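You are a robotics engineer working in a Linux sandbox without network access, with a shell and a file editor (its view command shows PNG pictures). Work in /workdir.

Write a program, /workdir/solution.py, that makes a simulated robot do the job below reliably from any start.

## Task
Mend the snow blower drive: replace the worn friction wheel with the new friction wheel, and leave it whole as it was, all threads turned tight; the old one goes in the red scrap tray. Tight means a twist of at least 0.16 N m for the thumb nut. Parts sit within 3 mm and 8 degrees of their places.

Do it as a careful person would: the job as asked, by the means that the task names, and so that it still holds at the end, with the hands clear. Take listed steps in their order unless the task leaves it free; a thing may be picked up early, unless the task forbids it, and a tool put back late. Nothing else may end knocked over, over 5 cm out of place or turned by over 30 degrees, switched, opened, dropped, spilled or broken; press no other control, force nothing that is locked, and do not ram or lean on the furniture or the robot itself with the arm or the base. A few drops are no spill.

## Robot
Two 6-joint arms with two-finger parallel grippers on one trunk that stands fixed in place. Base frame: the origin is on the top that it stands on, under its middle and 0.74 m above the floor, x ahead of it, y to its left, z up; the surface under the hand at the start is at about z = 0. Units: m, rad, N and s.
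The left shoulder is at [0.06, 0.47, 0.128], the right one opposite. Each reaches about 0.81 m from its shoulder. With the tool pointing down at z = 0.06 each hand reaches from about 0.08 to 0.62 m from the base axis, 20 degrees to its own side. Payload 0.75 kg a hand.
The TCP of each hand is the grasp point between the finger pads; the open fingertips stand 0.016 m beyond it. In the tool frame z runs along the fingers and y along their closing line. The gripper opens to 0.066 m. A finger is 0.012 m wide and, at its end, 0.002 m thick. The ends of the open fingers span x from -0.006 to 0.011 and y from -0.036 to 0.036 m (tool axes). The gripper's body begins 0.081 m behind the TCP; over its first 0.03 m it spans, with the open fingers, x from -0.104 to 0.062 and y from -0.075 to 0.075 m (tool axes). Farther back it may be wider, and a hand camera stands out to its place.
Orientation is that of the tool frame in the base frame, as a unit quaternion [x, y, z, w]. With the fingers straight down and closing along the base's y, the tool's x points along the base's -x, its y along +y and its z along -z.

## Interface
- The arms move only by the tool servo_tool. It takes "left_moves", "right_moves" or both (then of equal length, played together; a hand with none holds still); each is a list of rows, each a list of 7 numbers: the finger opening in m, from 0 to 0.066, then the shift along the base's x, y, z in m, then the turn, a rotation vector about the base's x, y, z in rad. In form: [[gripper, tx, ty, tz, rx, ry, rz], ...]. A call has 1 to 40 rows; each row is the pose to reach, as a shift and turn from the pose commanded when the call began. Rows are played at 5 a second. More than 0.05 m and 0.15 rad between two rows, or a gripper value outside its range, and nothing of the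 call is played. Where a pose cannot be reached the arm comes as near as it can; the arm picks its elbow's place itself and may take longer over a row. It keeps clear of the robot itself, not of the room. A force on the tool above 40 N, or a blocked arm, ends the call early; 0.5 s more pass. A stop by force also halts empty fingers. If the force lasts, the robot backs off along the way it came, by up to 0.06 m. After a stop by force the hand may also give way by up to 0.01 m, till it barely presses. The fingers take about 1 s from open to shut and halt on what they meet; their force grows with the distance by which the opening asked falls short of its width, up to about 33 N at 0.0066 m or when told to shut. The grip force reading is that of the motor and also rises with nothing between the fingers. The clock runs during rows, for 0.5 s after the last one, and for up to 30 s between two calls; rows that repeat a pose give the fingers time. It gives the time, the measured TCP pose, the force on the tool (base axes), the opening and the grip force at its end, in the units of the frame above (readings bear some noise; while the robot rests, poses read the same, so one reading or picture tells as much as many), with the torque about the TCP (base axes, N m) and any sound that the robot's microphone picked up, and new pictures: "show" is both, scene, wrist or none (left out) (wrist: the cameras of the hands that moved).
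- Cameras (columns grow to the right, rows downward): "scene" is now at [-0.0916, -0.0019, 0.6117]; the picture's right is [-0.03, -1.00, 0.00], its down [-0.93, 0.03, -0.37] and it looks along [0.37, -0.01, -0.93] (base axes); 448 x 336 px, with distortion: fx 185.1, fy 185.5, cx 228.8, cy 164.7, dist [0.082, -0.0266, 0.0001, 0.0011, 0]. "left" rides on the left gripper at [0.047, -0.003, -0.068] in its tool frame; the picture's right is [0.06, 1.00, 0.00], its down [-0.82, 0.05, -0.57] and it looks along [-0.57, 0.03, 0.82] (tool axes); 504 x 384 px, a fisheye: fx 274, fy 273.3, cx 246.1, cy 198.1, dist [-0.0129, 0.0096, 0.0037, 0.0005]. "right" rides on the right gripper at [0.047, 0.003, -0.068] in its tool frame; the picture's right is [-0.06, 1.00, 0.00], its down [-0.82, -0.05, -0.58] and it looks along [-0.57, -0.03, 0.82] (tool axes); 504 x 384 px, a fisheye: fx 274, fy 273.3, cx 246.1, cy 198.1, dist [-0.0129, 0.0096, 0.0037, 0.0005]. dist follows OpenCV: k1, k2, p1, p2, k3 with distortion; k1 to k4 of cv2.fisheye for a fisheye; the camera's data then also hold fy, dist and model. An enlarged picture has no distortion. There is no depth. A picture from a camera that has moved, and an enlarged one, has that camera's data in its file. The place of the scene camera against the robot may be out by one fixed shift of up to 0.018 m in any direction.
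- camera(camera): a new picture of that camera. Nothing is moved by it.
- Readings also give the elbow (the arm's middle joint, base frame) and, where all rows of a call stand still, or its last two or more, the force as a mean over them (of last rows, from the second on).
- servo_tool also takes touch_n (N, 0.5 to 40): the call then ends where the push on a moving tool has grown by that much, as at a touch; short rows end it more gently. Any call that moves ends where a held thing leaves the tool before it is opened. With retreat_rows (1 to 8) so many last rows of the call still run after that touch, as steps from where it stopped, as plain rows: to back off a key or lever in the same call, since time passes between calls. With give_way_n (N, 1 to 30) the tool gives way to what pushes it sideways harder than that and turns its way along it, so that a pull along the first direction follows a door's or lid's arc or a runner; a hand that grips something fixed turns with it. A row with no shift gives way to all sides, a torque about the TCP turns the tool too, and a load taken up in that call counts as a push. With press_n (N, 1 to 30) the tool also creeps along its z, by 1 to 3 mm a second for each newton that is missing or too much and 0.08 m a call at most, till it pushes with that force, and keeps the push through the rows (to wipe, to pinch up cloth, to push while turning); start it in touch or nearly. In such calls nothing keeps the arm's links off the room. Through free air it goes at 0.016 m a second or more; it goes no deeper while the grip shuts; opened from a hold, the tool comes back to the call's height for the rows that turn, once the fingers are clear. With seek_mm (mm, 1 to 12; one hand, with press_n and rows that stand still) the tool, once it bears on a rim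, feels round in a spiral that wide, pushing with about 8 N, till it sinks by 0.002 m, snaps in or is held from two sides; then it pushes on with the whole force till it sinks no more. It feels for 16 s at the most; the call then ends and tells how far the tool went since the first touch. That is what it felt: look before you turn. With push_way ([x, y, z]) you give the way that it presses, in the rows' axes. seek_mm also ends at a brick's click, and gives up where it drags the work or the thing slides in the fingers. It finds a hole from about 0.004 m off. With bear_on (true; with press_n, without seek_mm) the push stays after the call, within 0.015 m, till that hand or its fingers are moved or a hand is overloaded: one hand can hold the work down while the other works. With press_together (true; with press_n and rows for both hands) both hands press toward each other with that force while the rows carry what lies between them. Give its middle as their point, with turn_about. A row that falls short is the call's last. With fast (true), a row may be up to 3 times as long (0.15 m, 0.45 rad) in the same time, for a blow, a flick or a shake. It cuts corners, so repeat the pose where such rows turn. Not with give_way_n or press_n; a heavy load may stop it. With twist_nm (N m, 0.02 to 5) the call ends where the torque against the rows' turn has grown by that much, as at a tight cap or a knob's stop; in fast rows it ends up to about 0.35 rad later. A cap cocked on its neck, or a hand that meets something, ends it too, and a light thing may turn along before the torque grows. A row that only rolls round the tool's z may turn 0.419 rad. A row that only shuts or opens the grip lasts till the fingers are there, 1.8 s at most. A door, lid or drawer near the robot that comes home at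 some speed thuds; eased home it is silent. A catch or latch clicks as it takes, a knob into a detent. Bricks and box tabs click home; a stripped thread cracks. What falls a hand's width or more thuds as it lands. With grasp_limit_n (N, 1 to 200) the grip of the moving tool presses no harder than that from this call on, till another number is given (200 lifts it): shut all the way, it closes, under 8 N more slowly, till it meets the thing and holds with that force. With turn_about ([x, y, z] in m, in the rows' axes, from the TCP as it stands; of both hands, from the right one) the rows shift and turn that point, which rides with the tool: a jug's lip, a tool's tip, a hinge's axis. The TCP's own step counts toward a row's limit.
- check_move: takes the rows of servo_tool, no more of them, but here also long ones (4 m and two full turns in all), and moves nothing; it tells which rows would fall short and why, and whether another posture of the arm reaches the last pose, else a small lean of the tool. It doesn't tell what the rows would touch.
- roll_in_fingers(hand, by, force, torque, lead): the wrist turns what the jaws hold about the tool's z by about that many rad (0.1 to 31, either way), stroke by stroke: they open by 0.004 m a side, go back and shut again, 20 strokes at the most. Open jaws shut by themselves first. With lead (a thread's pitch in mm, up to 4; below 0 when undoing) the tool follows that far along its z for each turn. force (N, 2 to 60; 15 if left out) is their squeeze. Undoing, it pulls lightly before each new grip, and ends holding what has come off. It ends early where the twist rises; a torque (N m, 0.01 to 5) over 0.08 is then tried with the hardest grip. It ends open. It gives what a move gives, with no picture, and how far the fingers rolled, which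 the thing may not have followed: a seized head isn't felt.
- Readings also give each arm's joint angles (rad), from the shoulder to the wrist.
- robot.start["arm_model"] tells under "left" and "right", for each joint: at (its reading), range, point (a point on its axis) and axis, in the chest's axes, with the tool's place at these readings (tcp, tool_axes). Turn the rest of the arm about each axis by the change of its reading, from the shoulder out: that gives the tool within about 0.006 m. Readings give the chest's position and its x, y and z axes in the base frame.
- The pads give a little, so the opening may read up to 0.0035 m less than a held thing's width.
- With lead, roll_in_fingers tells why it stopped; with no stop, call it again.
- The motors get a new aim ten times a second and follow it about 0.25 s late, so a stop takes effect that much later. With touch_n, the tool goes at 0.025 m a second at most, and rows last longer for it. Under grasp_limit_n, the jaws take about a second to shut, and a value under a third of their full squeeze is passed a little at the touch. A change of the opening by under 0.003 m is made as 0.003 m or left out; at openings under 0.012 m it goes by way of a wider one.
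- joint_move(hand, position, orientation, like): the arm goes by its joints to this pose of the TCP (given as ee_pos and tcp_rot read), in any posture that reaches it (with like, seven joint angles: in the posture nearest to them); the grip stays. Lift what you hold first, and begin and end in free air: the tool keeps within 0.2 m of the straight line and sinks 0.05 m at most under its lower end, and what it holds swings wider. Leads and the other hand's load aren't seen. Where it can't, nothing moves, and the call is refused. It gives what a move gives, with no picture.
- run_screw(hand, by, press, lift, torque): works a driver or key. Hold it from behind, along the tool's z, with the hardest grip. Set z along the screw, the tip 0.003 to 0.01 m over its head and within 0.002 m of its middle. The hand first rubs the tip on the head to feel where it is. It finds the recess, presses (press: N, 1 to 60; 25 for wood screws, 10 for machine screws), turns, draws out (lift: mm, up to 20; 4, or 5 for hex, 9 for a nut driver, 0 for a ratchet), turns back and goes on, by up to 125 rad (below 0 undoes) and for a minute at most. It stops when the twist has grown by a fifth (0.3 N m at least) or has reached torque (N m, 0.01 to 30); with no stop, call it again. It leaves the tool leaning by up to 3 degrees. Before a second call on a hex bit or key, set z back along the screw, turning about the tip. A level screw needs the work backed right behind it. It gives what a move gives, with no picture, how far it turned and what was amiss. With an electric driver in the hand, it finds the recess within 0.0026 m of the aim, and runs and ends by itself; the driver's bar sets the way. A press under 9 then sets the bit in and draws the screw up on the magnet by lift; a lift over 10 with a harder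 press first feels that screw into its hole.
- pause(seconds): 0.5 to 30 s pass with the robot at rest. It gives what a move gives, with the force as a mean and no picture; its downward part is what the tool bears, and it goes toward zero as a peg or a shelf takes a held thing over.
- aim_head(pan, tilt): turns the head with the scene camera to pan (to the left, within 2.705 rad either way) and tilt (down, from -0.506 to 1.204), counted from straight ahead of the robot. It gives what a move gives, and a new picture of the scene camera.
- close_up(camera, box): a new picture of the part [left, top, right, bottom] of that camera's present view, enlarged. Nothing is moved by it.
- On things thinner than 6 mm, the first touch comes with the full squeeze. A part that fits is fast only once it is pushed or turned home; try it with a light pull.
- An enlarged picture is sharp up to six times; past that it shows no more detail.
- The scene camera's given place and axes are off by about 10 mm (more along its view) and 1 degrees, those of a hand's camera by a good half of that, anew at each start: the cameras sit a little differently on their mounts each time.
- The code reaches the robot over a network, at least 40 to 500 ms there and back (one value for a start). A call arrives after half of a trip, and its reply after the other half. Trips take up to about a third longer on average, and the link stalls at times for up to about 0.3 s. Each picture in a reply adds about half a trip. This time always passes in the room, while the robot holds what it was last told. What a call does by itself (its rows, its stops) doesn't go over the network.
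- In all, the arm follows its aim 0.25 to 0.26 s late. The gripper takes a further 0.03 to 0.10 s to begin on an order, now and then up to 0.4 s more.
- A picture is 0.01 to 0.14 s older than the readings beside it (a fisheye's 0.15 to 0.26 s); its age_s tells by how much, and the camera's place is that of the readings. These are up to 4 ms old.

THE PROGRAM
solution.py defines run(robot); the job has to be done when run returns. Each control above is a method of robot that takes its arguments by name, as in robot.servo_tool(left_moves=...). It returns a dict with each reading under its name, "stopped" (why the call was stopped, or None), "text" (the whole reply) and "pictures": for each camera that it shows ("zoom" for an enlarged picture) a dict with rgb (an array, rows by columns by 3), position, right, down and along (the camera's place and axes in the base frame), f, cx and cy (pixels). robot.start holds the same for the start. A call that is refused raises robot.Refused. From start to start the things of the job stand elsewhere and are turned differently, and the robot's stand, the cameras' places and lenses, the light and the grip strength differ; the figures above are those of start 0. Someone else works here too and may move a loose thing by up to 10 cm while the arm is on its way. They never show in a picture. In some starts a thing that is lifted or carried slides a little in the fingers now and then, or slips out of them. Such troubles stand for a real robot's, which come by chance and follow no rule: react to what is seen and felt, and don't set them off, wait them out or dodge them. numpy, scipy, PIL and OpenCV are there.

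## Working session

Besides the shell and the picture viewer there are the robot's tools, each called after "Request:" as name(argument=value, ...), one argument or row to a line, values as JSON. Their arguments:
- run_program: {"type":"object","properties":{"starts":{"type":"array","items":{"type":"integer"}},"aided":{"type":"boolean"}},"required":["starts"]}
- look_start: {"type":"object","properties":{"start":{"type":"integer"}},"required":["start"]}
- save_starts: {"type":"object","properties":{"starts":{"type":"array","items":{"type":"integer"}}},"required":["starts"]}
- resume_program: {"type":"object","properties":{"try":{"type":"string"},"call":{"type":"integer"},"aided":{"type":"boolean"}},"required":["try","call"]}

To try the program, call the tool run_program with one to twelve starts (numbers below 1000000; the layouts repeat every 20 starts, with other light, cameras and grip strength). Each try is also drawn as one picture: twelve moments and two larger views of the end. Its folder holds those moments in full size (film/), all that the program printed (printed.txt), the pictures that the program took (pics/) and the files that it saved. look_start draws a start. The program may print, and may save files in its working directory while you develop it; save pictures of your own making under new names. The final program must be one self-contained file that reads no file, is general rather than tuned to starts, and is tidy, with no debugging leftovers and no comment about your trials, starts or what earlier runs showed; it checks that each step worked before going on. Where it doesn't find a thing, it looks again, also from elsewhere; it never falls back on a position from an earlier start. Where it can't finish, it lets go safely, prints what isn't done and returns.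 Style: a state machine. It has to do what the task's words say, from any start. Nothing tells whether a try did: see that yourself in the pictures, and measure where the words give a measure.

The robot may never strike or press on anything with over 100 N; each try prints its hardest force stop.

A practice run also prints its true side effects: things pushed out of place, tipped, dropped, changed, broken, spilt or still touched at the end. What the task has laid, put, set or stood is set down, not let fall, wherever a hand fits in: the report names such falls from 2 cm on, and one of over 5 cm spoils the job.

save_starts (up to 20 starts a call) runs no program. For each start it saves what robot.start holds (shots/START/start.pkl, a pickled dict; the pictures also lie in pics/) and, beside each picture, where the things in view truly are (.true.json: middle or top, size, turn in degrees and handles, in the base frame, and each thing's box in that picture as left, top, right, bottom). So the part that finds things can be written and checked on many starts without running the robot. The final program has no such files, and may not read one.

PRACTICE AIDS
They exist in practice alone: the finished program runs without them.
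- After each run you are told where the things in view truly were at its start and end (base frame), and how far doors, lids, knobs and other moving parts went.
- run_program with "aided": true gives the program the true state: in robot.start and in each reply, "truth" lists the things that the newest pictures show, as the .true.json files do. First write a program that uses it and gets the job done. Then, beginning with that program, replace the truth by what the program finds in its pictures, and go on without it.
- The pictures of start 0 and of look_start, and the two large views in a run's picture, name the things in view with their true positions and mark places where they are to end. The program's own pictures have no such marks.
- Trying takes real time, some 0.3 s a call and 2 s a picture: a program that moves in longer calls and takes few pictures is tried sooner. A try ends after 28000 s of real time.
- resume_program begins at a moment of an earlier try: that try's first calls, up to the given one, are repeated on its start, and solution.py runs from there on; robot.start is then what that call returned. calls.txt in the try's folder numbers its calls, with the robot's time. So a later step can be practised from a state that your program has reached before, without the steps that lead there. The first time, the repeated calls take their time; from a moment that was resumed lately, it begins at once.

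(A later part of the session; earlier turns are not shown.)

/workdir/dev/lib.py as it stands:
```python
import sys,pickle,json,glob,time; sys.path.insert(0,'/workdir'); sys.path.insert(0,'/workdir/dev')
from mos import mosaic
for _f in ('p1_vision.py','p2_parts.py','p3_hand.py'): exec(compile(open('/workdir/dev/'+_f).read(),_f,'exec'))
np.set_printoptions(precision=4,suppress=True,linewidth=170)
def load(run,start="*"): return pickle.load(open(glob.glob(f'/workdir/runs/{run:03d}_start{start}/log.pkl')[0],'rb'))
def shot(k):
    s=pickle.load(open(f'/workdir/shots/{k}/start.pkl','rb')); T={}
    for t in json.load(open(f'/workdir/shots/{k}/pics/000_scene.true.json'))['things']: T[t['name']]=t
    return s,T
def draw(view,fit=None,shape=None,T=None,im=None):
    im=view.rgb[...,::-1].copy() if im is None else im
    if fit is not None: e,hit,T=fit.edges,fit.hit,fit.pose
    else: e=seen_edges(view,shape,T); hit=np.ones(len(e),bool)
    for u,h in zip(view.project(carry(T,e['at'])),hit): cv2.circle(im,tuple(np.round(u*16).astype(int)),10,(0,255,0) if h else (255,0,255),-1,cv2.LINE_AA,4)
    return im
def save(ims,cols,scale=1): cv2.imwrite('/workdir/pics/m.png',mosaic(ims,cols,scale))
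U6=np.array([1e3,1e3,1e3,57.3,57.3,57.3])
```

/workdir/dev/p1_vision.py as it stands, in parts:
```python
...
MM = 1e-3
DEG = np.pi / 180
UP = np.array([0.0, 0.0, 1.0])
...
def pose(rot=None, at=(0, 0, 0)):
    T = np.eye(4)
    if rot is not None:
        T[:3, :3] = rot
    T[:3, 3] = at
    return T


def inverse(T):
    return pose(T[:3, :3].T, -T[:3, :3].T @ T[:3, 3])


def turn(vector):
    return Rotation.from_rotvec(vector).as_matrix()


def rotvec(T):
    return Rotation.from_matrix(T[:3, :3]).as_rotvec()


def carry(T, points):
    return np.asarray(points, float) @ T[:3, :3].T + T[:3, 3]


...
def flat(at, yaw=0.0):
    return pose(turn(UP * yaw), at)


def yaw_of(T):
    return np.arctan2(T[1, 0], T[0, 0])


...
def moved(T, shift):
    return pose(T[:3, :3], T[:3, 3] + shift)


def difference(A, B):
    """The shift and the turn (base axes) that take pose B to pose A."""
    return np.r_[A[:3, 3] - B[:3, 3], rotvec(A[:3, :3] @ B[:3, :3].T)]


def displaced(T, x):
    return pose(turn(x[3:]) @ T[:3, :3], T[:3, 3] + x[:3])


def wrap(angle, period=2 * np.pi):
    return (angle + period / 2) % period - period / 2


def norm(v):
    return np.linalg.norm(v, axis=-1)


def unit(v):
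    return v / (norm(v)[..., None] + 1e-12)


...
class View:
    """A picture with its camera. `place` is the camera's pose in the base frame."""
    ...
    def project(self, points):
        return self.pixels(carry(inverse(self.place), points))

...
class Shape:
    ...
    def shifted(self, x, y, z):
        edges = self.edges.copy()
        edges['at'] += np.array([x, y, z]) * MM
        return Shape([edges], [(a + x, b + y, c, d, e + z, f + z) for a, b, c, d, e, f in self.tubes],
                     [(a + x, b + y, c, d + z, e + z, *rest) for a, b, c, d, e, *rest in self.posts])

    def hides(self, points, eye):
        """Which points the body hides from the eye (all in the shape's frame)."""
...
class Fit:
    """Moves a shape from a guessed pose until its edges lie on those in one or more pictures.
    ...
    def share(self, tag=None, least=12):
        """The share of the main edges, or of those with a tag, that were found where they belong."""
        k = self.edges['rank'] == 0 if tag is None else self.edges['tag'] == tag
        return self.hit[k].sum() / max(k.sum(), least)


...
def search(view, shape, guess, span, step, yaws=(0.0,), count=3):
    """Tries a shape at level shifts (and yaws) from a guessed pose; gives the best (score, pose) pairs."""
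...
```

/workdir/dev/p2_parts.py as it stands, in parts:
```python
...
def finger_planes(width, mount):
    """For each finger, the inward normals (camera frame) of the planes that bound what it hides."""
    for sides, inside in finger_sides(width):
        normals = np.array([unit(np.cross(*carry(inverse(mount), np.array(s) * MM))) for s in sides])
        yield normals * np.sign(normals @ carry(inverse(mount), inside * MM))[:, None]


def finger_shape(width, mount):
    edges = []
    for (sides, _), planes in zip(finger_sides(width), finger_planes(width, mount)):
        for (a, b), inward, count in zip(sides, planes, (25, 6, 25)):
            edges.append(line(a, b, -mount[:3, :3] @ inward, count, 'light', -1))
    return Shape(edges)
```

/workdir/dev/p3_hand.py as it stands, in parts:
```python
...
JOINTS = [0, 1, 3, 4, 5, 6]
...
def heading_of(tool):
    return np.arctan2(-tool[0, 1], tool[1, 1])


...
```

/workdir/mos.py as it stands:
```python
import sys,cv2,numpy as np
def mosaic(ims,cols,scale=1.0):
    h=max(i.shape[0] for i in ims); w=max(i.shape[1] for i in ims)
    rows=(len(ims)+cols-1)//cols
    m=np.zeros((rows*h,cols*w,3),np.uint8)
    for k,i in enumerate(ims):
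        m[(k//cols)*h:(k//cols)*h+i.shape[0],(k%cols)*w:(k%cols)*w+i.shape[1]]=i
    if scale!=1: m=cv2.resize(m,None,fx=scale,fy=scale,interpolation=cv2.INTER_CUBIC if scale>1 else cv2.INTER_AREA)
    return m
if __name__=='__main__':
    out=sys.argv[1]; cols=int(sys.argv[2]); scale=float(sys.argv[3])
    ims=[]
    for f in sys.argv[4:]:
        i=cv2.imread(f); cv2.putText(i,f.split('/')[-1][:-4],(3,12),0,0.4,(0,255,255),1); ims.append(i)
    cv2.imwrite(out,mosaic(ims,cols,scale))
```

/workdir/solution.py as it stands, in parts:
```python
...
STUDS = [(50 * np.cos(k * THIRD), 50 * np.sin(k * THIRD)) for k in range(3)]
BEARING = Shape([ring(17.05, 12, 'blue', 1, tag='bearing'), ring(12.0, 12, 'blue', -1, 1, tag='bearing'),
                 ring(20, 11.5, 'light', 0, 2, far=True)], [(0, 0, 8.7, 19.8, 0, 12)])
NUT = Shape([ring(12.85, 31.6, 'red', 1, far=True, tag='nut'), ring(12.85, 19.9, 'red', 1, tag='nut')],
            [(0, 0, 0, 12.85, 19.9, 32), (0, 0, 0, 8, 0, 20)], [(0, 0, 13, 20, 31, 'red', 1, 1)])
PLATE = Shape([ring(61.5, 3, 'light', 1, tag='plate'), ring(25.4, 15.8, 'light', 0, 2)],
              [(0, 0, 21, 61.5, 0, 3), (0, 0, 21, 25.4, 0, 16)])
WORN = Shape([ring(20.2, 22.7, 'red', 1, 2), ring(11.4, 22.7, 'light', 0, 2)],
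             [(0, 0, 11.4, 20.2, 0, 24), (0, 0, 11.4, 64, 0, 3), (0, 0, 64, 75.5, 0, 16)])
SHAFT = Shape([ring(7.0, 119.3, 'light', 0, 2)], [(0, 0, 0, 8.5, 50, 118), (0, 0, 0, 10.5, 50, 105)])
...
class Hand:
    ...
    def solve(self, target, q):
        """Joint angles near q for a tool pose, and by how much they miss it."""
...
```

```bash
cd /workdir/dev; cat > t2.py <<'EOF'
from lib import *
L=load(9,0); last=None
for i,(n,k,o) in enumerate(L):
    if 'right_ee_pos' not in o: continue
    T=pose(Rotation.from_quat(o['right_tcp_rot']).as_matrix(),o['right_ee_pos']); q=np.array(o['right_joint angles'])[JOINTS]
    if n=='servo_tool':
        r=np.array(k['right_moves'])
        if (norm(r[-1,4:])>0.6 and norm(r[-1,1:4])==0) or i in (40,41,42,43,104,105,106): print(i,'hd %.0f->%.0f'%(heading_of(last[0])/DEG,heading_of(T)/DEG),'dp',((T-last[0])[:3,3]*1e3).round(1),'dz axis',((T-last[0])[:2,2]/DEG).round(2),'dq',((q-last[1])*1e3).round(0))
    last=T,q
EOF
python3 t2.py
```

```text
2 hd 107->42 dp [ 0.2 -0.5  8.6] dz axis [ 1.63 -1.45] dq [  18.    0.  -28.  -37.   37. 1151.]
10 hd 42->126 dp [1.1 0.1 5.9] dz axis [-2.15  1.01] dq [  -26.     7.   -26.    39.    36. -1506.]
40 hd 127->-148 dp [ 0.5 -1.1  0.8] dz axis [-1.67 -0.02] dq [  -12.     9.   -15.    22.    24. -1501.]
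41 hd -148->127 dp [-0.2  1.2 -0.1] dz axis [ 1.77 -0.03] dq [  12.   -9.   15.  -24.  -24. 1501.]
42 hd 127->-148 dp [-0.3 -1.5  0.4] dz axis [-1.56 -0.26] dq [   -9.     7.   -15.    21.    26. -1495.]
43 hd -148->127 dp [-0.4  3.  -0.6] dz axis [1.46 0.57] dq [  11.   -7.   15.  -16.  -30. 1494.]
76 hd -148->37 dp [-1.8  0.5 11.8] dz axis [-2.37 -3.6 ] dq [   7.   54. -123.   -5.  143. 3075.]
104 hd 67->165 dp [-0.9 -1.6  0.8] dz axis [-2.22 -0.73] dq [  -12.    10.   -20.    28.    35. -1744.]
105 hd 165->66 dp [ 0.8  0.9 -1. ] dz axis [1.97 0.7 ] dq [  11.  -12.   21.  -25.  -33. 1744.]
106 hd 66->166 dp [-1.  -1.1  1. ] dz axis [-2.2  -0.67] dq [  -13.    12.   -19.    28.    33. -1747.]
142 hd 166->49 dp [ 1.4 -0.4 11.3] dz axis [ 1.14 -3.73] dq [  17.   40.  -98.  -45.  108. 2071.]
151 hd 48->-3 dp [-0.5 -1.4  1.7] dz axis [ 0.72 -1.01] dq [ 11.   0.  -5. -19.  13. 902.]
156 hd -3->111 dp [-2.5 -2.3 -5.4] dz axis [-1.28 -1.38] dq [    0.    13.     0.     5.    17. -1993.]
161 hd 112->54 dp [ 0.6 -5.6 -0.2] dz axis [ 1.12 -1.85] dq [   7.   -2.    3.  -33.   16. 1028.]
181 hd 54->20 dp [ 2.1 -1.1  2.8] dz axis [ 1.55 -0.9 ] dq [  9.   0. -11. -30.  11. 611.]
190 hd 20->77 dp [-1.4  1.8  2.4] dz axis [-0.79  1.17] dq [   -9.     0.    -9.    21.    16. -1016.]
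195 hd 77->20 dp [-0.6  0.3  2.5] dz axis [ 0.16 -1.56] dq [  21.    0.   -9.  -26.   15. 1028.]
207 hd -3->111 dp [-2.  -2.2 -3. ] dz axis [-0.83 -0.95] dq [   -1.     7.     2.     4.    14. -2000.]
212 hd 112->55 dp [ 1.9 -4.7 -0.4] dz axis [ 0.73 -1.6 ] dq [   1.    0.    2.  -24.   12. 1014.]
242 hd 77->75 dp [ 0.1 -0.3  0.2] dz axis [ 0.02 -0.  ] dq [ 0.  0. -2. -2.  2. 33.]
247 hd -4->111 dp [-2.3 -2.7 -5.3] dz axis [-1.4  -1.17] dq [   -2.    12.     0.     9.    19. -2012.]
252 hd 112->55 dp [-1.6 -4.2  0.1] dz axis [ 0.79 -1.76] dq [  11.   -1.    0.  -30.   21. 1007.]
```

```bash
cd /workdir/dev; cat a3.py | head -30; cat > t2.py <<'EOF'
from lib import *
L=load(7,0)+load(8,0)[1:]*0
L=L[:31]+load(8,0)[1:]+load(9,0)[1:]
rd=lambda o:pose(Rotation.from_quat(o['right_tcp_rot']).as_matrix(),o['right_ee_pos'])
C=rd(L[0][2]); last=C
for i,(n,k,o) in enumerate(L):
    if n!='servo_tool': continue
    r=np.array(k['right_moves']); T=rd(o)
    if o['stopped'] and 'measured one' in o['stopped']: C=T.copy(); print(i,'rebased')
    elif o['stopped']: C=displaced(C,r[-1,1:]*np.r_[np.ones(6)]*0.8); print(i,'touch')
    else: C=displaced(C,r[-1,1:])
    if i<36 or 70<i<125 and i%2==0 or i>225 and i%4==0: print(i,'hd %.0f'%(heading_of(T)/DEG),'cmd-meas',((C-T)[:3,3]*1e3).round(1),((C-T)[:2,2]/DEG).round(2),'w',o['right_width'])
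EOF
python3 t2.py | head -90
```

```text
from v import *
import sys
L=load(int(sys.argv[1]),sys.argv[2]); K=Kin(L[0][2],'right'); C=tcp(L[0][2],'right'); qp=np.array(L[0][2]['right_joint angles'])[K.idx]; qcp=qp
for i,(n,k,o) in enumerate(L[:int(sys.argv[4])]):
    if n!='servo_tool' or 'right_moves' not in k: continue
    r=np.array(k['right_moves'][-1]); C=pose(rv(r[4:])@C[:3,:3],C[:3,3]+r[1:4])
    q=np.array(o['right_joint angles'])[K.idx]; qc=K.ik(C,q)
    if i>=int(sys.argv[3]): print(i,'dcmd',((qc-qcp)*1e3).round(0),'dq',((q-qp)*1e3).round(0),'lag',((qc-q)*1e3).round(0))
    qp=q; qcp=qc
1 hd 0 cmd-meas [-0.2  0.5  0. ] [0.11 0.23] w 0.0301
3 hd 0 cmd-meas [-0.9 -0.5  0.3] [-0.23 -0.11] w 0.0661
5 hd 58 cmd-meas [1.8 5.1 2.9] [0.92 0.4 ] w 0.0661
7 hd 55 cmd-meas [ 2.3 -0.4 -2.6] [-0.03 -0.45] w 0.0661
8 hd 55 cmd-meas [ 1.4 -1.  -2.6] [-0.03 -0.81] w 0.0661
9 hd 55 cmd-meas [-0.4  1.9 -0.5] [ 0.59 -0.4 ] w 0.0661
10 hd 55 cmd-meas [-0.4  3.2  8.4] [1.29 0.67] w 0.0661
12 hd 55 cmd-meas [-0.9  1.9 -2. ] [ 0.39 -0.51] w 0.0661
13 hd 55 cmd-meas [-1.4  1.7 -1.6] [ 0.24 -0.46] w 0.0389
14 hd 56 cmd-meas [ 1.   4.3 13.2] [1.34 1.55] w 0.0389
15 rebased
15 hd 55 cmd-meas [0. 0. 0.] [0. 0.] w 0.0
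16 hd 55 cmd-meas [-0.4 -1.8 -5.2] [-0.7  -0.49] w 0.0
17 touch
17 hd 55 cmd-meas [  0.6  -2.6 -18.5] [-0.75 -0.61] w 0.0
18 hd 55 cmd-meas [  1.9  -2.6 -18.6] [-0.39 -0.56] w 0.0497
19 hd 56 cmd-meas [ -0.5  -4.5 -11.1] [ 0.43 -0.12] w 0.0497
20 hd 55 cmd-meas [ -1.   -3.9 -11.5] [0.22 0.02] w 0.0356
21 hd 7 cmd-meas [ -0.6  -0.1 -17.8] [-1.39  1.63] w 0.0356
23 hd 7 cmd-meas [ -2.3  -4.5 -24.8] [-2.1   0.99] w 0.0356
24 hd 7 cmd-meas [ -4.2  -3.7 -23.8] [-2.09  0.82] w 0.0356
25 hd 7 cmd-meas [ -0.3  -0.6 -14.2] [-1.04  2.2 ] w 0.0356
26 hd 7 cmd-meas [  0.9  -1.3 -11.8] [-0.69  2.55] w 0.0356
28 hd 7 cmd-meas [ -4.8  -3.8 -24.3] [-1.68  0.74] w 0.0356
29 hd 7 cmd-meas [ -4.7  -3.7 -23.8] [-1.87  0.76] w 0.0356
31 hd 106 cmd-meas [ -7.2  -1.4 -20.1] [-0.57 -1.76] w 0.0254
32 hd 7 cmd-meas [ -4.2  -2.7 -20.9] [-1.42  1.02] w 0.0344
33 hd 106 cmd-meas [ -7.5  -1.2 -18.1] [-0.83 -1.51] w 0.0254
34 hd 7 cmd-meas [ -3.7  -3.1 -20. ] [-1.55  1.24] w 0.0344
35 hd 106 cmd-meas [ -7.6  -0.5 -17.8] [-0.48 -1.34] w 0.0254
72 hd 7 cmd-meas [ -3.6  -2.4 -14.8] [-1.14  1.96] w 0.0337
74 hd 106 cmd-meas [ -2.2   1.4 -12.1] [ 0.85 -0.52] w 0.0234
78 hd 42 cmd-meas [ -2.7  -0.8 -17.3] [-1.3   0.27] w 0.0234
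80 hd 42 cmd-meas [ -2.   -5.1 -24.3] [-1.91 -0.53] w 0.0234
81 touch
82 hd 42 cmd-meas [  1.2  -1.7 -28.8] [-1.26  0.1 ] w 0.0394
86 hd 126 cmd-meas [ -0.1  -3.2 -27.2] [ 1.41 -1.3 ] w 0.0394
90 hd 127 cmd-meas [ -1.5   0.4 -24.2] [ 1.66 -1.2 ] w 0.0364
92 hd 127 cmd-meas [ -5.   -2.7 -20.1] [ 1.58 -0.55] w 0.0364
94 hd 127 cmd-meas [ -4.6  -2.4 -30.6] [ 1.03 -1.9 ] w 0.0364
96 hd 127 cmd-meas [ -0.6   0.1 -19.2] [ 1.79 -0.39] w 0.0364
98 hd -147 cmd-meas [ -1.3  -0.6 -18.7] [2.79 2.08] w 0.0254
100 hd -148 cmd-meas [ -3.8  -1.7 -15. ] [2.4  1.91] w 0.0254
102 hd -148 cmd-meas [ -3.8  -1.4 -13.9] [2.68 2.03] w 0.0254
104 hd -148 cmd-meas [ -4.   -1.3 -14.4] [2.58 2.01] w 0.0254
106 hd -148 cmd-meas [ -3.9  -0.9 -15.6] [2.74 2.  ] w 0.0254
108 hd -148 cmd-meas [ -4.4  -0.9 -15.1] [2.61 1.92] w 0.0254
110 hd -148 cmd-meas [ -4.4  -1.2 -15.4] [2.44 1.83] w 0.0256
112 hd -148 cmd-meas [ -3.5  -0.9 -15.7] [2.71 2.02] w 0.0256
114 hd -148 cmd-meas [ -4.3  -0.9 -14.7] [2.6  1.86] w 0.0254
116 hd -148 cmd-meas [ -4.6  -0.9 -15. ] [2.9 2.1] w 0.0254
118 hd -148 cmd-meas [ -4.2  -0.5 -15.1] [2.66 2.38] w 0.0254
120 hd -148 cmd-meas [ -3.7  -1.  -15. ] [2.93 2.33] w 0.0256
122 hd -148 cmd-meas [ -4.4  -1.1 -15. ] [2.69 2.06] w 0.0254
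124 hd -148 cmd-meas [ -4.6  -1.2 -15.1] [2.63 2.03] w 0.0254
155 touch
221 touch
228 hd -3 cmd-meas [ -8.4  -2.6 -49.1] [-3.3   2.09] w 0.0661
232 hd 111 cmd-meas [ -7.3  -3.5 -48.8] [ 1.7  -2.89] w 0.0661
240 hd 55 cmd-meas [ -7.9  -7.  -45.5] [-2.25 -1.7 ] w 0.0661
244 hd 55 cmd-meas [-10.7  -4.5 -44.4] [-1.94 -1.81] w 0.0661
248 hd 55 cmd-meas [ -6.2  -1.9 -49.5] [-2.37 -1.86] w 0.0661
252 hd 55 cmd-meas [ -5.8  -2.4 -36. ] [-1.37 -0.61] w 0.0515
256 hd 54 cmd-meas [ -7.3  -3.8 -35.5] [-1.16 -0.19] w 0.0515
260 touch
260 hd 20 cmd-meas [ -7.8  -5.8 -64.5] [-3.95 -0.96] w 0.0515
264 hd 20 cmd-meas [ -5.9  -3.5 -59.1] [-2.6  -0.32] w 0.0661
272 hd 20 cmd-meas [ -9.2  -7.6 -68.5] [-4.21 -0.74] w 0.0661
276 hd 20 cmd-meas [ -5.5  -5.2 -59.5] [-2.6  -0.31] w 0.0661
284 hd 112 cmd-meas [ -5.8  -4.6 -50.6] [ 2.52 -2.14] w 0.0661
288 hd 55 cmd-meas [ -9.1  -2.5 -56.9] [-1.84 -1.7 ] w 0.0661
296 hd 55 cmd-meas [ -8.5  -0.9 -54.8] [-1.91 -1.18] w 0.0661
300 hd 55 cmd-meas [ -4.5  -2.1 -57.5] [-2.08 -1.65] w 0.0661
304 hd 55 cmd-meas [ -4.8  -3.9 -44.8] [-1.47 -0.62] w 0.0392
308 hd 55 cmd-meas [ -6.2  -5.  -45.2] [-1.25 -0.45] w 0.0392
312 hd 76 cmd-meas [ -76.6   -2.8 -329.3] [-2.03 -2.73] w 0.0392
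316 hd 77 cmd-meas [ -98.5    2.2 -297. ] [-2.51 -2.66] w 0.0553
324 hd 112 cmd-meas [ -95.3    2.3 -293.9] [-1.56 -0.48] w 0.0661
328 hd 55 cmd-meas [ -97.1    3.4 -299.9] [-2.53  2.78] w 0.0661
```

```bash
cd /workdir/dev; rm -f ../pics/m.png; cat > t3.py <<'EOF'
from lib import *
ims=[]
for k in (5,15,3,17):
    s,T=shot(k); v=View(s['pictures']['scene'])
    xs,ys=np.arange(0.7,-0.1,-0.004),np.arange(0.8,-0.8,-0.004)
    P=np.stack(np.broadcast_arrays(xs[:,None],ys[None],0.0),-1); uv=v.project(P).astype(np.float32)
    im=cv2.remap(v.rgb[...,::-1],uv[...,0],uv[...,1],cv2.INTER_LINEAR)
    g=np.log(cv2.GaussianBlur(v.rgb.astype(np.float32),(0,0),0.8)+20)
    e=np.hypot(cv2.Sobel(g,-1,1,0),cv2.Sobel(g,-1,0,1)).max(-1)/8
    E=cv2.remap(e,uv[...,0],uv[...,1],cv2.INTER_LINEAR,borderValue=1)
    im2=im.copy(); im2[E>0.025]=(255,0,255); im2[E>0.05]=(0,0,255)
    for x in np.arange(0,0.7,0.1):
        for y in np.arange(-0.7,0.8,0.1): cv2.circle(im,(int((0.8-y)/0.004),int((0.7-x)/0.004)),1,(0,255,0),-1)
    ims+=[im,im2]
save(ims,2,1.6)
EOF
python3 t3.py
```

```text
(no output)
```

View /workdir/pics/m.png

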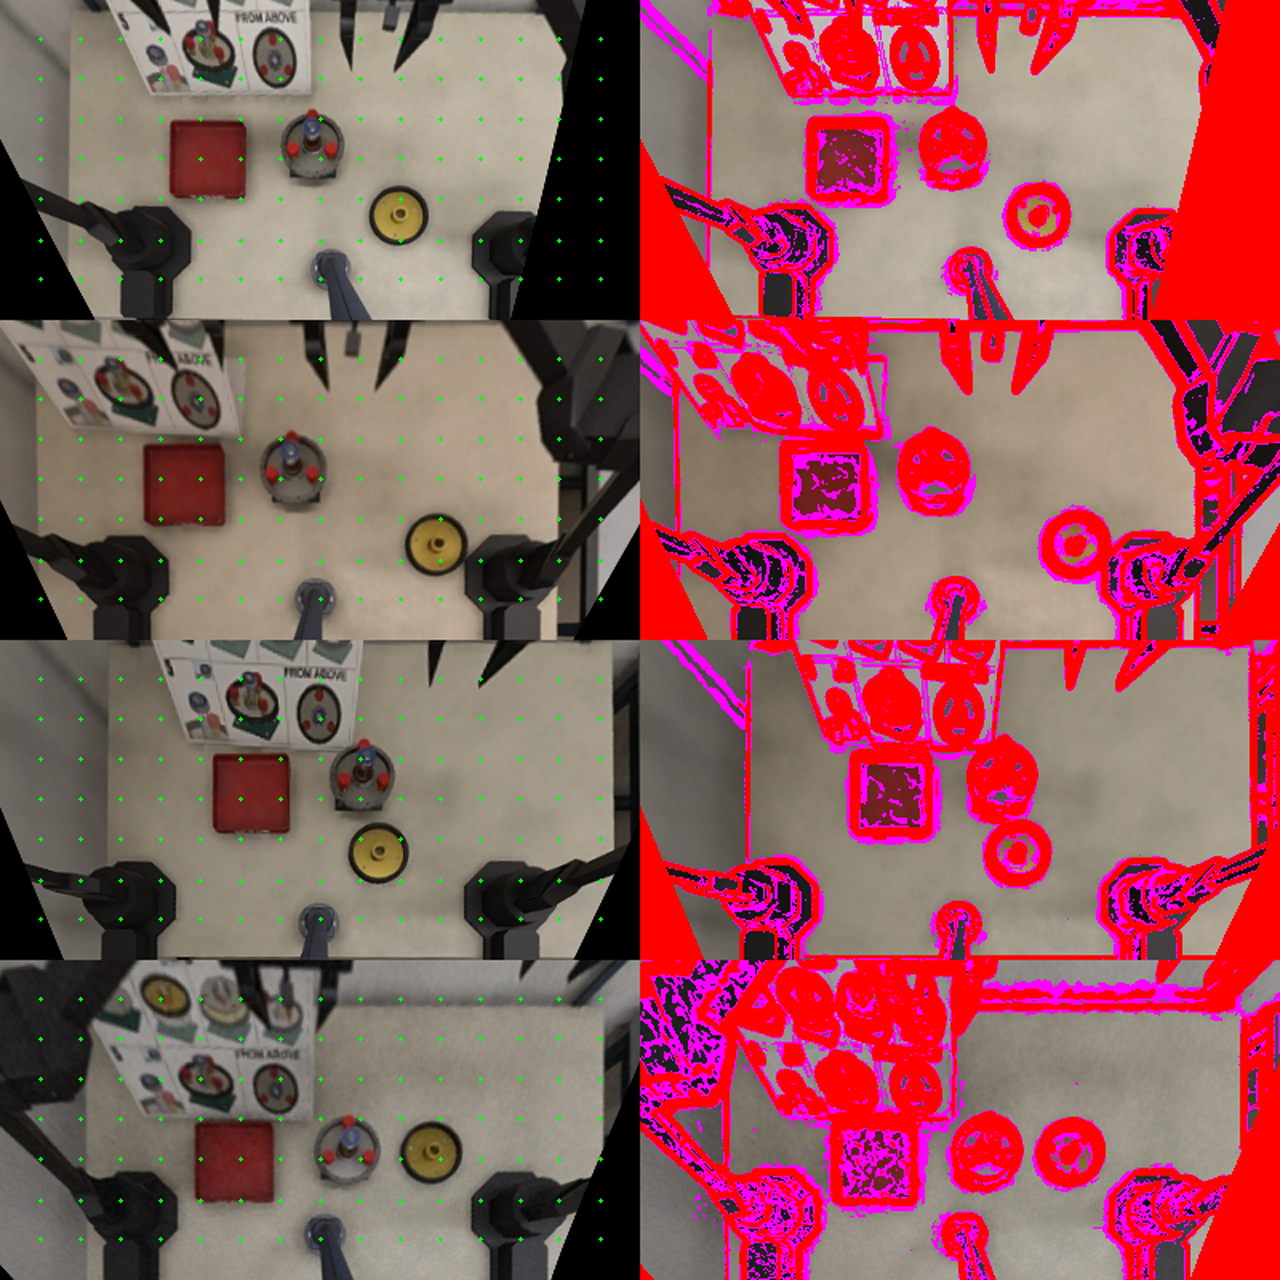

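```bash
cd /workdir/dev; cp p3_hand.py old_p3_hand.py; cat > p3_hand.py <<'EOF'


# ---------------------------------------------------------------- an arm with its gripper and camera

OPEN = 0.066
PAD = np.array([0.002, 0.0, 0.009])
WRIST, STRETCH, FOLD = 0.2, 0.595, 0.19
SWING_IN, SWING_OUT, ROLL = 1.315, 1.1, 2.88
JOINTS = [0, 1, 3, 4, 5, 6]
FRICTION_BAND = np.array([0.0045, 0.009, 0.007, 0.0025, 0.002, 0.003])
CAMERA_MOUNT = {'left': pose(turn([-0.4895, -0.4618, 1.4596]), [0.0470, -0.0028, -0.0690]),
                'right': pose(turn([-0.4688, -0.4982, 1.5750]), [0.0471, 0.0028, -0.0686])}


class Trouble(Exception):
    """A step did not work."""


class Slip(Trouble):
    """What the hand held has left it."""


def pointing_down(heading, lean=0.0):
    """Tool axes with the camera looking toward `heading`; `lean` swings the fingers that way, too."""
    ch, sh, cl, sl = np.cos(heading), np.sin(heading), np.cos(lean), np.sin(lean)
    return np.array([[-ch * cl, -sh, ch * sl], [-sh * cl, ch, sh * sl], [-sl, 0, -cl]])


def heading_of(tool):
    return np.arctan2(-tool[0, 1], tool[1, 1])


def pads_at(point, axes):
    """The tool pose that has the middle of its finger pads at a point."""
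    return pose(axes, point - axes @ PAD)


class Link:
    """The robot, with its newest readings."""

    def __init__(self, robot):
        self.robot, self.last = robot, dict(robot.start)

    def call(self, name, **arguments):
        try:
            reply = getattr(self.robot, name)(**arguments)
        except self.robot.Refused as refusal:
            raise Trouble(f'{name} was refused: {refusal}')
        self.last.update(reply)
        return reply


class Hand:
    """Poses given to and by a hand are true ones: the motors' readings plus the error that its camera has seen."""

    def __init__(self, link, side):
        self.link, self.side = link, side
        model, chest = link.last['arm_model'][side], np.array(link.last['chest position'])
        self.zero = np.array(model['at'])[JOINTS]
        self.hinges = np.array(model['point'])[JOINTS] + chest
        self.axes = unit(np.array(model['axis'])[JOINTS])
        self.tool_at_zero = pose(Rotation.from_matrix(np.array(model['tool_axes']).T).as_matrix(),
                                 model['tcp'] + chest)
        self.shoulder = self.hinges[1]
        self.mount = CAMERA_MOUNT[side]
        self.error, self.known_errors = np.zeros(6), []
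        self.friction = np.zeros(6)
        self.opening = OPEN
        self.held = None

    # readings

    def read(self, name):
        return np.array(self.link.last[f'{self.side}_{name}'])

    @property
    def joints(self):
        return self.read('joint angles')[JOINTS]

    @property
    def reading(self):
        return pose(Rotation.from_quat(self.read('tcp_rot')).as_matrix(), self.read('ee_pos'))

    @property
    def tool(self):
        return displaced(self.reading, self.error)

    @property
    def height(self):
        return self.tool[2, 3]

    @property
    def width(self):
        return float(self.read('width'))

    # reach

    def azimuth(self, tool):
        wrist = carry(tool, (0, 0, -WRIST)) - self.shoulder
        return np.arctan2(wrist[1], wrist[0])

    def roll(self, tool):
        return wrap(heading_of(tool) - self.azimuth(tool))

    def spare(self, *tools):
        """How far (m) these tool poses lie inside the arm's reach."""
        margins = []
        for tool in tools:
            wrist = carry(tool, (0, 0, -WRIST)) - self.error[:3] - self.shoulder
            wrist += np.cross(self.error[3:], WRIST * tool[:3, 2])
            inward, radius = np.arctan2(wrist[1], wrist[0]) * -np.sign(self.shoulder[1]), norm(wrist[:2])
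            margins += [STRETCH - norm(wrist), radius - FOLD, norm(tool[:2, 3] - self.shoulder[:2]) - 0.85 * FOLD,
                        (SWING_IN - inward) * radius, (SWING_OUT + inward) * radius,
                        ROLL - abs(self.roll(tool) - self.error[5])]
        return min(margins)

    def easing(self, *tools):
        """The least tilt about the TCP that brings these tool poses into reach."""
        for angle in np.arange(0, 40) * DEG:
            tilts = [np.r_[0, 0, 0, np.cos(a), np.sin(a), 0] * angle for a in np.arange(0, 360, 15) * DEG]
            spare = [self.spare(*(displaced(tool, tilt) for tool in tools)) for tilt in tilts]
            if max(spare) >= 0:
                return tilts[np.argmax(spare)]
        raise Trouble(f'the {self.side} hand cannot reach {tools[0][:3, 3].round(2)}')

    def jacobian(self):
        T, axes, hinges = np.eye(4), [], []
        for axis, hinge, angle in zip(self.axes, self.hinges, self.joints - self.zero):
            axes.append(T[:3, :3] @ axis)
            hinges.append(carry(T, hinge))
            rot = turn(axis * angle)
            T = T @ pose(rot, hinge - rot @ hinge)
        return np.vstack([np.cross(axes, (T @ self.tool_at_zero)[:3, 3] - hinges).T, np.transpose(axes)])

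    # moving

    def servo(self, rows, **options):
        before = self.joints
        reply = self.link.call('servo_tool', **{f'{self.side}_moves': np.asarray(rows, float).tolist()}, **options)
        change = self.joints - before
        self.friction = np.where(np.abs(change) > 0.003, np.sign(change), self.friction)
        if self.held and (self.width < 0.004 or 'left the tool' in (reply['stopped'] or '')):
            raise Slip(f'the {self.held.name} slipped out of the fingers')
        return reply

    def path(self, target, step):
        """Shifts and turns that lead straight to a tool pose, with the wrist rolling the way it can."""
        start = self.reading
        goal = pose(turn(-self.error[3:]) @ target[:3, :3], target[:3, 3] - self.error[:3])
        swings = [rotvec(T[:3, :3] @ pointing_down(heading_of(T)).T) for T in (start, goal)]
        twist = self.roll(goal) - self.roll(start) + self.azimuth(goal) - self.azimuth(start)
        shift = goal[:3, 3] - start[:3, 3]
        count = int(max(1, np.ceil(norm(shift) / step), np.ceil((abs(twist) + norm(swings[1] - swings[0])) / 0.135)))
        return [np.r_[shift * s, rotvec(turn(swings[0] * (1 - s) + swings[1] * s)
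                                        @ pointing_down(heading_of(start) + twist * s) @ start[:3, :3].T)]
                for s in np.arange(1, count + 1) / count]

    def move(self, target, step=0.025, exact=False, **options):
        """Goes straight toward a tool pose. `exact` first takes up the joints' friction, for fine moves."""
        path = self.path(target, step)
        for _ in range(len(path) // 20):
            reply = self.servo([[self.opening, *way] for way in path[:20]], **options)
            if reply['stopped']:
                return reply
            path = self.path(target, step)
        before, friction = self.joints, self.friction
        if exact:
            J = self.jacobian()
            wanted = np.linalg.solve(J.T @ J + 1e-6 * np.eye(6), J.T @ path[-1])
            extra = FRICTION_BAND * (np.sign(wanted) - friction) * np.clip(np.abs(wanted) / 0.0015 - 0.4, 0, 1)
            path = [way + J @ extra * min(1, (k + 1) / 2) for k, way in enumerate(path + path[-1:])]
        reply = self.servo([[self.opening, *way] for way in (path + path[-1:])[:40]], **options)
        if exact:
            self.friction = np.clip(friction + (wanted + extra - (self.joints - before)) / FRICTION_BAND, -1, 1)
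        return reply

    def go(self, target, near=0.003, step=0.025):
        """Moves to a tool pose and corrects until it is there, level errors counting most."""
        for _ in range(5):
            reply = self.move(target, step, exact=True)
            if reply['stopped']:
                raise Trouble(f'the {self.side} hand was stopped on its way: {reply["stopped"]}')
            miss = norm(difference(target, self.tool) * (1, 1, 0.5, 0.06, 0.06, 0.06))
            if miss < near:
                return
        if miss > near + 0.006:
            raise Trouble(f'the {self.side} hand does not get to {target[:3, 3].round(2)}')

    def rise(self, height, step=0.01):
        """Lifts the tool straight up to at least this height, as far as the arm reaches."""
        start = self.tool
        target = moved(start, UP * (height + 0.003 - self.height))
        target = displaced(target, self.easing(target))
        for _ in range(3):
            if self.height < height:
                self.move(target, step, exact=True)

    def lower(self, height, force=4.0):
        """Goes down until the tool bears on something; gives whether it did so above this height."""
        touched = np.inf
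        for _ in range(8):
            reply = self.move(moved(self.tool, UP * (height - 0.008 - self.height)), 0.004, touch_n=force)
            if self.height < height:
                return False
            if reply['stopped'] and touched - self.height < 0.001:
                break
            touched = self.height
        return True

    def shift(self, way, **options):
        return self.servo([[self.opening, *way, 0, 0, 0]] * 2, **options)

    def grip(self, opening, rest=2):
        self.opening = min(opening, OPEN)
        self.servo([[self.opening, 0, 0, 0, 0, 0, 0]] * rest)

    # seeing

    def look(self):
        view = View(self.link.call('camera', camera=self.side)['pictures'][self.side])
        view.reading = view.place @ inverse(CAMERA_MOUNT[self.side])
        view.reading[:3, 3] = self.reading[:3, 3]
        view.tool = displaced(view.reading, self.error)
        view.place = view.tool @ self.mount
        view.fingers = list(finger_planes(self.width, self.mount))
        return view

    def calibrate(self):
        """Finds how the camera sits on the hand from the outline of the fingers at two openings."""
        views, shapes = [], []
        for opening in (0.03, OPEN):
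            self.grip(opening, rest=4)
            view = self.look()
            view.place, view.fingers = self.mount, None
            views.append(view)
            shapes.append(finger_shape(self.width, self.mount))
        fit = Fit(views, shapes, np.eye(4), [0.004, 0.004, 0.007, 0.008, 0.008, 0.008], self.mount, slack=0.011)
        if fit.share() > 0.6:
            self.mount = inverse(fit.pose) @ self.mount
        return fit.share() > 0.6

    def correct(self, view, seen, true):
        """Takes in that a thing which truly has one pose was seen at another."""
        tool = true @ inverse(seen) @ view.tool
        self.error = difference(tool, view.reading)
        view.tool, view.place = tool, tool @ self.mount

    def remember(self):
        self.known_errors.insert(0, (self.tool, self.error))

    def recall(self, target):
        """Takes up the error that was measured nearest to a tool pose."""
        if self.known_errors:
            apart = [norm(difference(target, tool) * (1, 1, 1, 0.1, 0.1, 0.1)) for tool, _ in self.known_errors]
            self.error = self.known_errors[np.argmin(apart)][1]
EOF
cat > p4_job.py <<'EOF'


# ---------------------------------------------------------------- the table, as the scene camera shows it

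CELL = 0.005
GRID = np.stack(np.meshgrid(np.arange(-0.1, 0.7, CELL), np.arange(-0.75, 0.75, CELL), [0.0]), -1)[:, :, 0]


def distance_to(mask):
    return cv2.distanceTransform((~mask).astype(np.uint8), cv2.DIST_L2, 5) * CELL


def clutter(view):
    """Which cells of the table show anything but a plain surface."""
    image = np.log(cv2.GaussianBlur(view.rgb.astype(np.float32), (0, 0), 0.8) + 20)
    slope = np.hypot(cv2.Sobel(image, -1, 1, 0), cv2.Sobel(image, -1, 0, 1)).max(-1) / 8
    uv = view.project(GRID).astype(np.float32)
    return cv2.remap(slope, uv[..., 0], uv[..., 1], cv2.INTER_LINEAR, borderValue=1) > 0.035


def covered(view, at, radius, height):
    """Which cells of the table an upright cylinder hides."""
    eye = view.place[:3, 3]
    return np.any([norm((GRID + (eye - GRID) * z / eye[2] - at)[..., :2]) < radius
                   for z in np.linspace(0, height, 6)], axis=0)


def level(T, z):
    return flat((T[0, 3], T[1, 3], z), yaw_of(T))


# ---------------------------------------------------------------- the job

CLEAR = 0.132
TURNS, PITCH = 6.1, 1.25 * MM
TIGHT = 0.16


class Part:
    """`state` is fitted, held, lying, lost or scrapped. Lengths are in mm; `seat` is its place on the drive."""

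    def __init__(self, name, shape, tag, radius, width, grip, seat):
        self.name, self.shape, self.tag = name, shape, tag
        self.radius, self.width, self.grip = radius * MM, width * MM, grip * MM
        self.seat = np.array(seat) * MM
        self.holes = 'hole' in shape.edges['tag']
        self.state, self.pose, self.grasp, self.hand = 'fitted', None, None, None

    def tool(self, place, heading, lean=0.0):
        """The tool pose that holds the part where it stands at `place`."""
        return pads_at(place[:3, 3] + self.grip * UP, pointing_down(heading, lean))

    def opening(self):
        return min(OPEN, self.width + 0.018)


class Job:
    def __init__(self, robot):
        self.link = Link(robot)
        self.hands = [Hand(self.link, side) for side in ('right', 'left')]
        self.bearing = Part('bearing', BEARING, 'bearing', 20, 39, 8, (0, 0, 105))
        self.nuts = [Part('thumb nut', NUT, 'nut', 14, 25.4, 25, (*at, 56)) for at in STUDS]
        self.plate = Part('clamp plate', PLATE, 'plate', 62, 51.5, 11, (0, 0, 53))
        self.worn = Part('worn wheel', WORN, 'worn', 76, 39.2, 16, (0, 0, 50))
        self.new = Part('new wheel', NEW, 'new', 76, 39.2, 16, (0, 0, 50))
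        self.new.state = 'lying'
        self.parts = [self.bearing, *self.nuts, self.plate, self.worn, self.new]
        self.scene_shift = np.zeros(3)
        self.drive = self.tray = self.room = None
        self.busy = None

    # the drive

    def seat(self, part):
        return self.drive @ flat(part.seat)

    def drive_shape(self):
        shape = SHAFT
        if self.worn.state != 'fitted' and self.new.state != 'fitted':
            shape = shape + FLANGE
        for part in self.parts:
            if part.state == 'fitted':
                own = CLAMPED_PLATE if part is self.plate else part.shape.without('hole')
                shape = shape + own.shifted(*part.seat / MM)
        return shape

    def sight_drive(self, hand, view=None, slack=0.006):
        """Learns the hand's error from how its camera sees the drive."""
        view = view or hand.look()
        others = [(hand.held.shape, view.tool @ hand.held.grasp)] if hand.held else []
        spread = np.array([0.003, 0.003, 0.003, 0.015, 0.015, 0.015]) * slack / 0.006
        fit = Fit(view, self.drive_shape(), self.drive, spread, pose(None, view.tool[:3, 3]), slack, others)
        note('drive', hand, fit)
        if fit.share() < 0.55:
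            raise Trouble('the drive does not look as it should')
        hand.correct(view, fit.pose, self.drive)
        hand.remember()
        return fit

    def meet_drive(self, hand):
        """A hand's first look at the drive, whose place only the scene camera has given so far."""
        above = pose(None, self.drive[:3, 3] + 0.19 * UP)
        self.travel(hand, pose(pointing_down(hand.azimuth(above)), above[:3, 3]))
        view, shape = hand.look(), self.drive_shape()
        found = search(view, shape, self.drive, 0.06, 0.003, np.arange(-15, 16, 5) * DEG)
        fit = max((Fit(view, shape, T, [0.01, 0.01, 0.01, 0.05, 0.05, 0.08], slack=0.01) for _, T in found),
                  key=Fit.share)
        note('meet', hand, fit)
        if fit.share() < 0.55:
            raise Trouble('the hand camera does not find the drive')
        if not any(other.known_errors for other in self.hands):
            shift = (fit.pose @ flat(0.1 * UP) - self.drive)[:3, 3] * (1, 1, 0)
            self.scene_shift += shift
            self.drive = flat(self.drive[:3, 3] + shift, yaw_of(fit.pose))
        hand.correct(view, fit.pose, self.drive)
        hand.remember()

    # the scene camera

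    def scene(self):
        view = View(self.link.call('camera', camera='scene')['pictures']['scene'])
        view.place = moved(view.place, self.scene_shift)
        return view

    def scan(self, shape, step, yaws, least, what):
        """Finds a thing anywhere on the table; turns the head if it is not seen."""
        for pan in (0.0, -0.6, 0.6):
            if abs(self.link.last['head pan, tilt'][0] - pan) > 0.1:
                self.link.call('aim_head', pan=pan, tilt=1.2)
            view = self.scene()
            score, T = search(view, shape, flat((0.25, pan / -2 * -1, 0)), 0.45, step, yaws, 1)[0]
            if score > least:
                return Fit(view, shape, T, [0.01, 0.01, 1e-4, 1e-4, 1e-4, 0.1], slack=0.008).pose
        raise Trouble(f'the {what} is not to be seen')

    def find_tray(self):
        self.tray = self.scan(TRAY, 0.01, np.arange(0, 90, 10) * DEG, 0.6, 'scrap tray')

    def map_room(self):
        """How far each cell of the table is from its edge or any thing, and from things that may be tall."""
        view = self.scene()
        marks = clutter(view)
        wheel = covered(view, self.new.pose[:3, 3], 0.1, 0.02)
        marks &= ~wheel
        known = covered(view, self.tray[:3, 3], 0.145, 0.025) | covered(view, self.drive[:3, 3], 0.095, 0.1)
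        dense = cv2.blur((marks & ~known).astype(np.float32), (9, 9)) > 0.45
        _, patches = cv2.connectedComponents((distance_to(marks) > 0.012).astype(np.uint8))
        table = patches == np.argmax(np.bincount(patches[(patches > 0) & (norm(GRID - self.drive[:3, 3]) < 0.3)]))
        for hand in self.hands:
            beside = patches[norm(GRID - hand.shoulder * (1, 1, 0) - (0.22, 0, 0)) < CELL].max()
            table |= (patches == beside) & (beside > 0)
        self.room = distance_to(~table) + 0.012, distance_to(dense)

    def free_spots(self, part):
        """Places where a part can be put down, nearest to the drive first."""
        low, tall = self.room
        away = norm(GRID - self.drive[:3, 3])
        free = (low > part.radius + 0.035) & (tall > 0.125) & (away > max(0.16, part.radius + 0.13))
        for other in self.parts:
            if other.state == 'lying' and other is not part:
                free &= norm((GRID - other.pose[:3, 3])[..., :2]) > part.radius + other.radius + 0.035
        free[1::2], free[:, 1::2] = False, False
        return GRID[free][np.argsort(away[free])]

    # getting about

    def use(self, hand):
        """Makes way for a hand."""
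        if self.busy not in (None, hand):
            self.rest(self.busy)
        self.busy = hand

    def rest(self, hand):
        place = pose(pointing_down(0), hand.shoulder * (1, 1, 0) + (0.2, 0, 0.29))
        hand.rise(0.17)
        hand.move(place)

    def travel(self, hand, target):
        """Goes to a tool pose, or as near to its tilt as the arm reaches, by way of a safe height."""
        self.use(hand)
        hand.recall(target)
        safe = CLEAR + (max(0.016, norm(hand.held.grasp[:3, 3])) if hand.held else 0.016)
        way = difference(target, hand.tool)
        if norm(way[:2]) > 0.03 or norm(way[3:]) > 0.3:
            hand.rise(safe)
            above = moved(target, UP * max(0, safe - target[2, 3]))
            hand.go(displaced(above, hand.easing(above)), near=0.02)
        hand.go(displaced(target, hand.easing(target)), near=0.004)

    def plan(self, part, start, ends, hands=None):
        """Picks the hand and the least lean that take a part from one place to one of some others.
        Gives the hand and its tool poses at both ends."""
        locked = part.holes and ends[0][2, 3] > 0.03
        headings = np.arange(-180, 180, 10) * DEG

        def cost(hand, place, heading, lean):
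            tool = part.tool(place, heading, lean)
            spare = hand.spare(tool, moved(tool, UP * (CLEAR - place[2, 3]) * (place[2, 3] > 0.03)))
            return np.inf if spare < 0 else abs(hand.roll(tool)) + 60 * max(0, 0.03 - spare)

        for size in np.arange(0, 36, 3) * DEG:
            options = []
            for hand in hands or self.hands:
                for lean in {size, -size}:
                    first = np.array([cost(hand, start, heading, lean) for heading in headings])
                    if np.isinf(first.min()):
                        continue
                    near = [end for end in ends if size or hand.spare(moved(part.tool(end, 0), 0 * UP)) > 0.01 or len(ends) < 4]
                    for end in near:
                        if locked:
                            turned = headings + yaw_of(end) - yaw_of(start)
                            total = first + [cost(hand, end, heading, lean) for heading in turned]
                            a = np.argmin(total)
                            best = total[a], turned[a]
                        else:
                            second = [cost(hand, end, heading, lean) for heading in headings]
                            a = np.argmin(first)
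                            best = first[a] + min(second), headings[np.argmin(second)]
                        if np.isfinite(best[0]):
                            options.append((best[0], hand, part.tool(start, headings[a], lean),
                                            part.tool(end, best[1], lean)))
                            if not locked:
                                break
            if options:
                return min(options, key=lambda option: option[0])[1:]
        raise Trouble(f'no hand can move the {part.name}')
EOF
```

```text
(no output)
```

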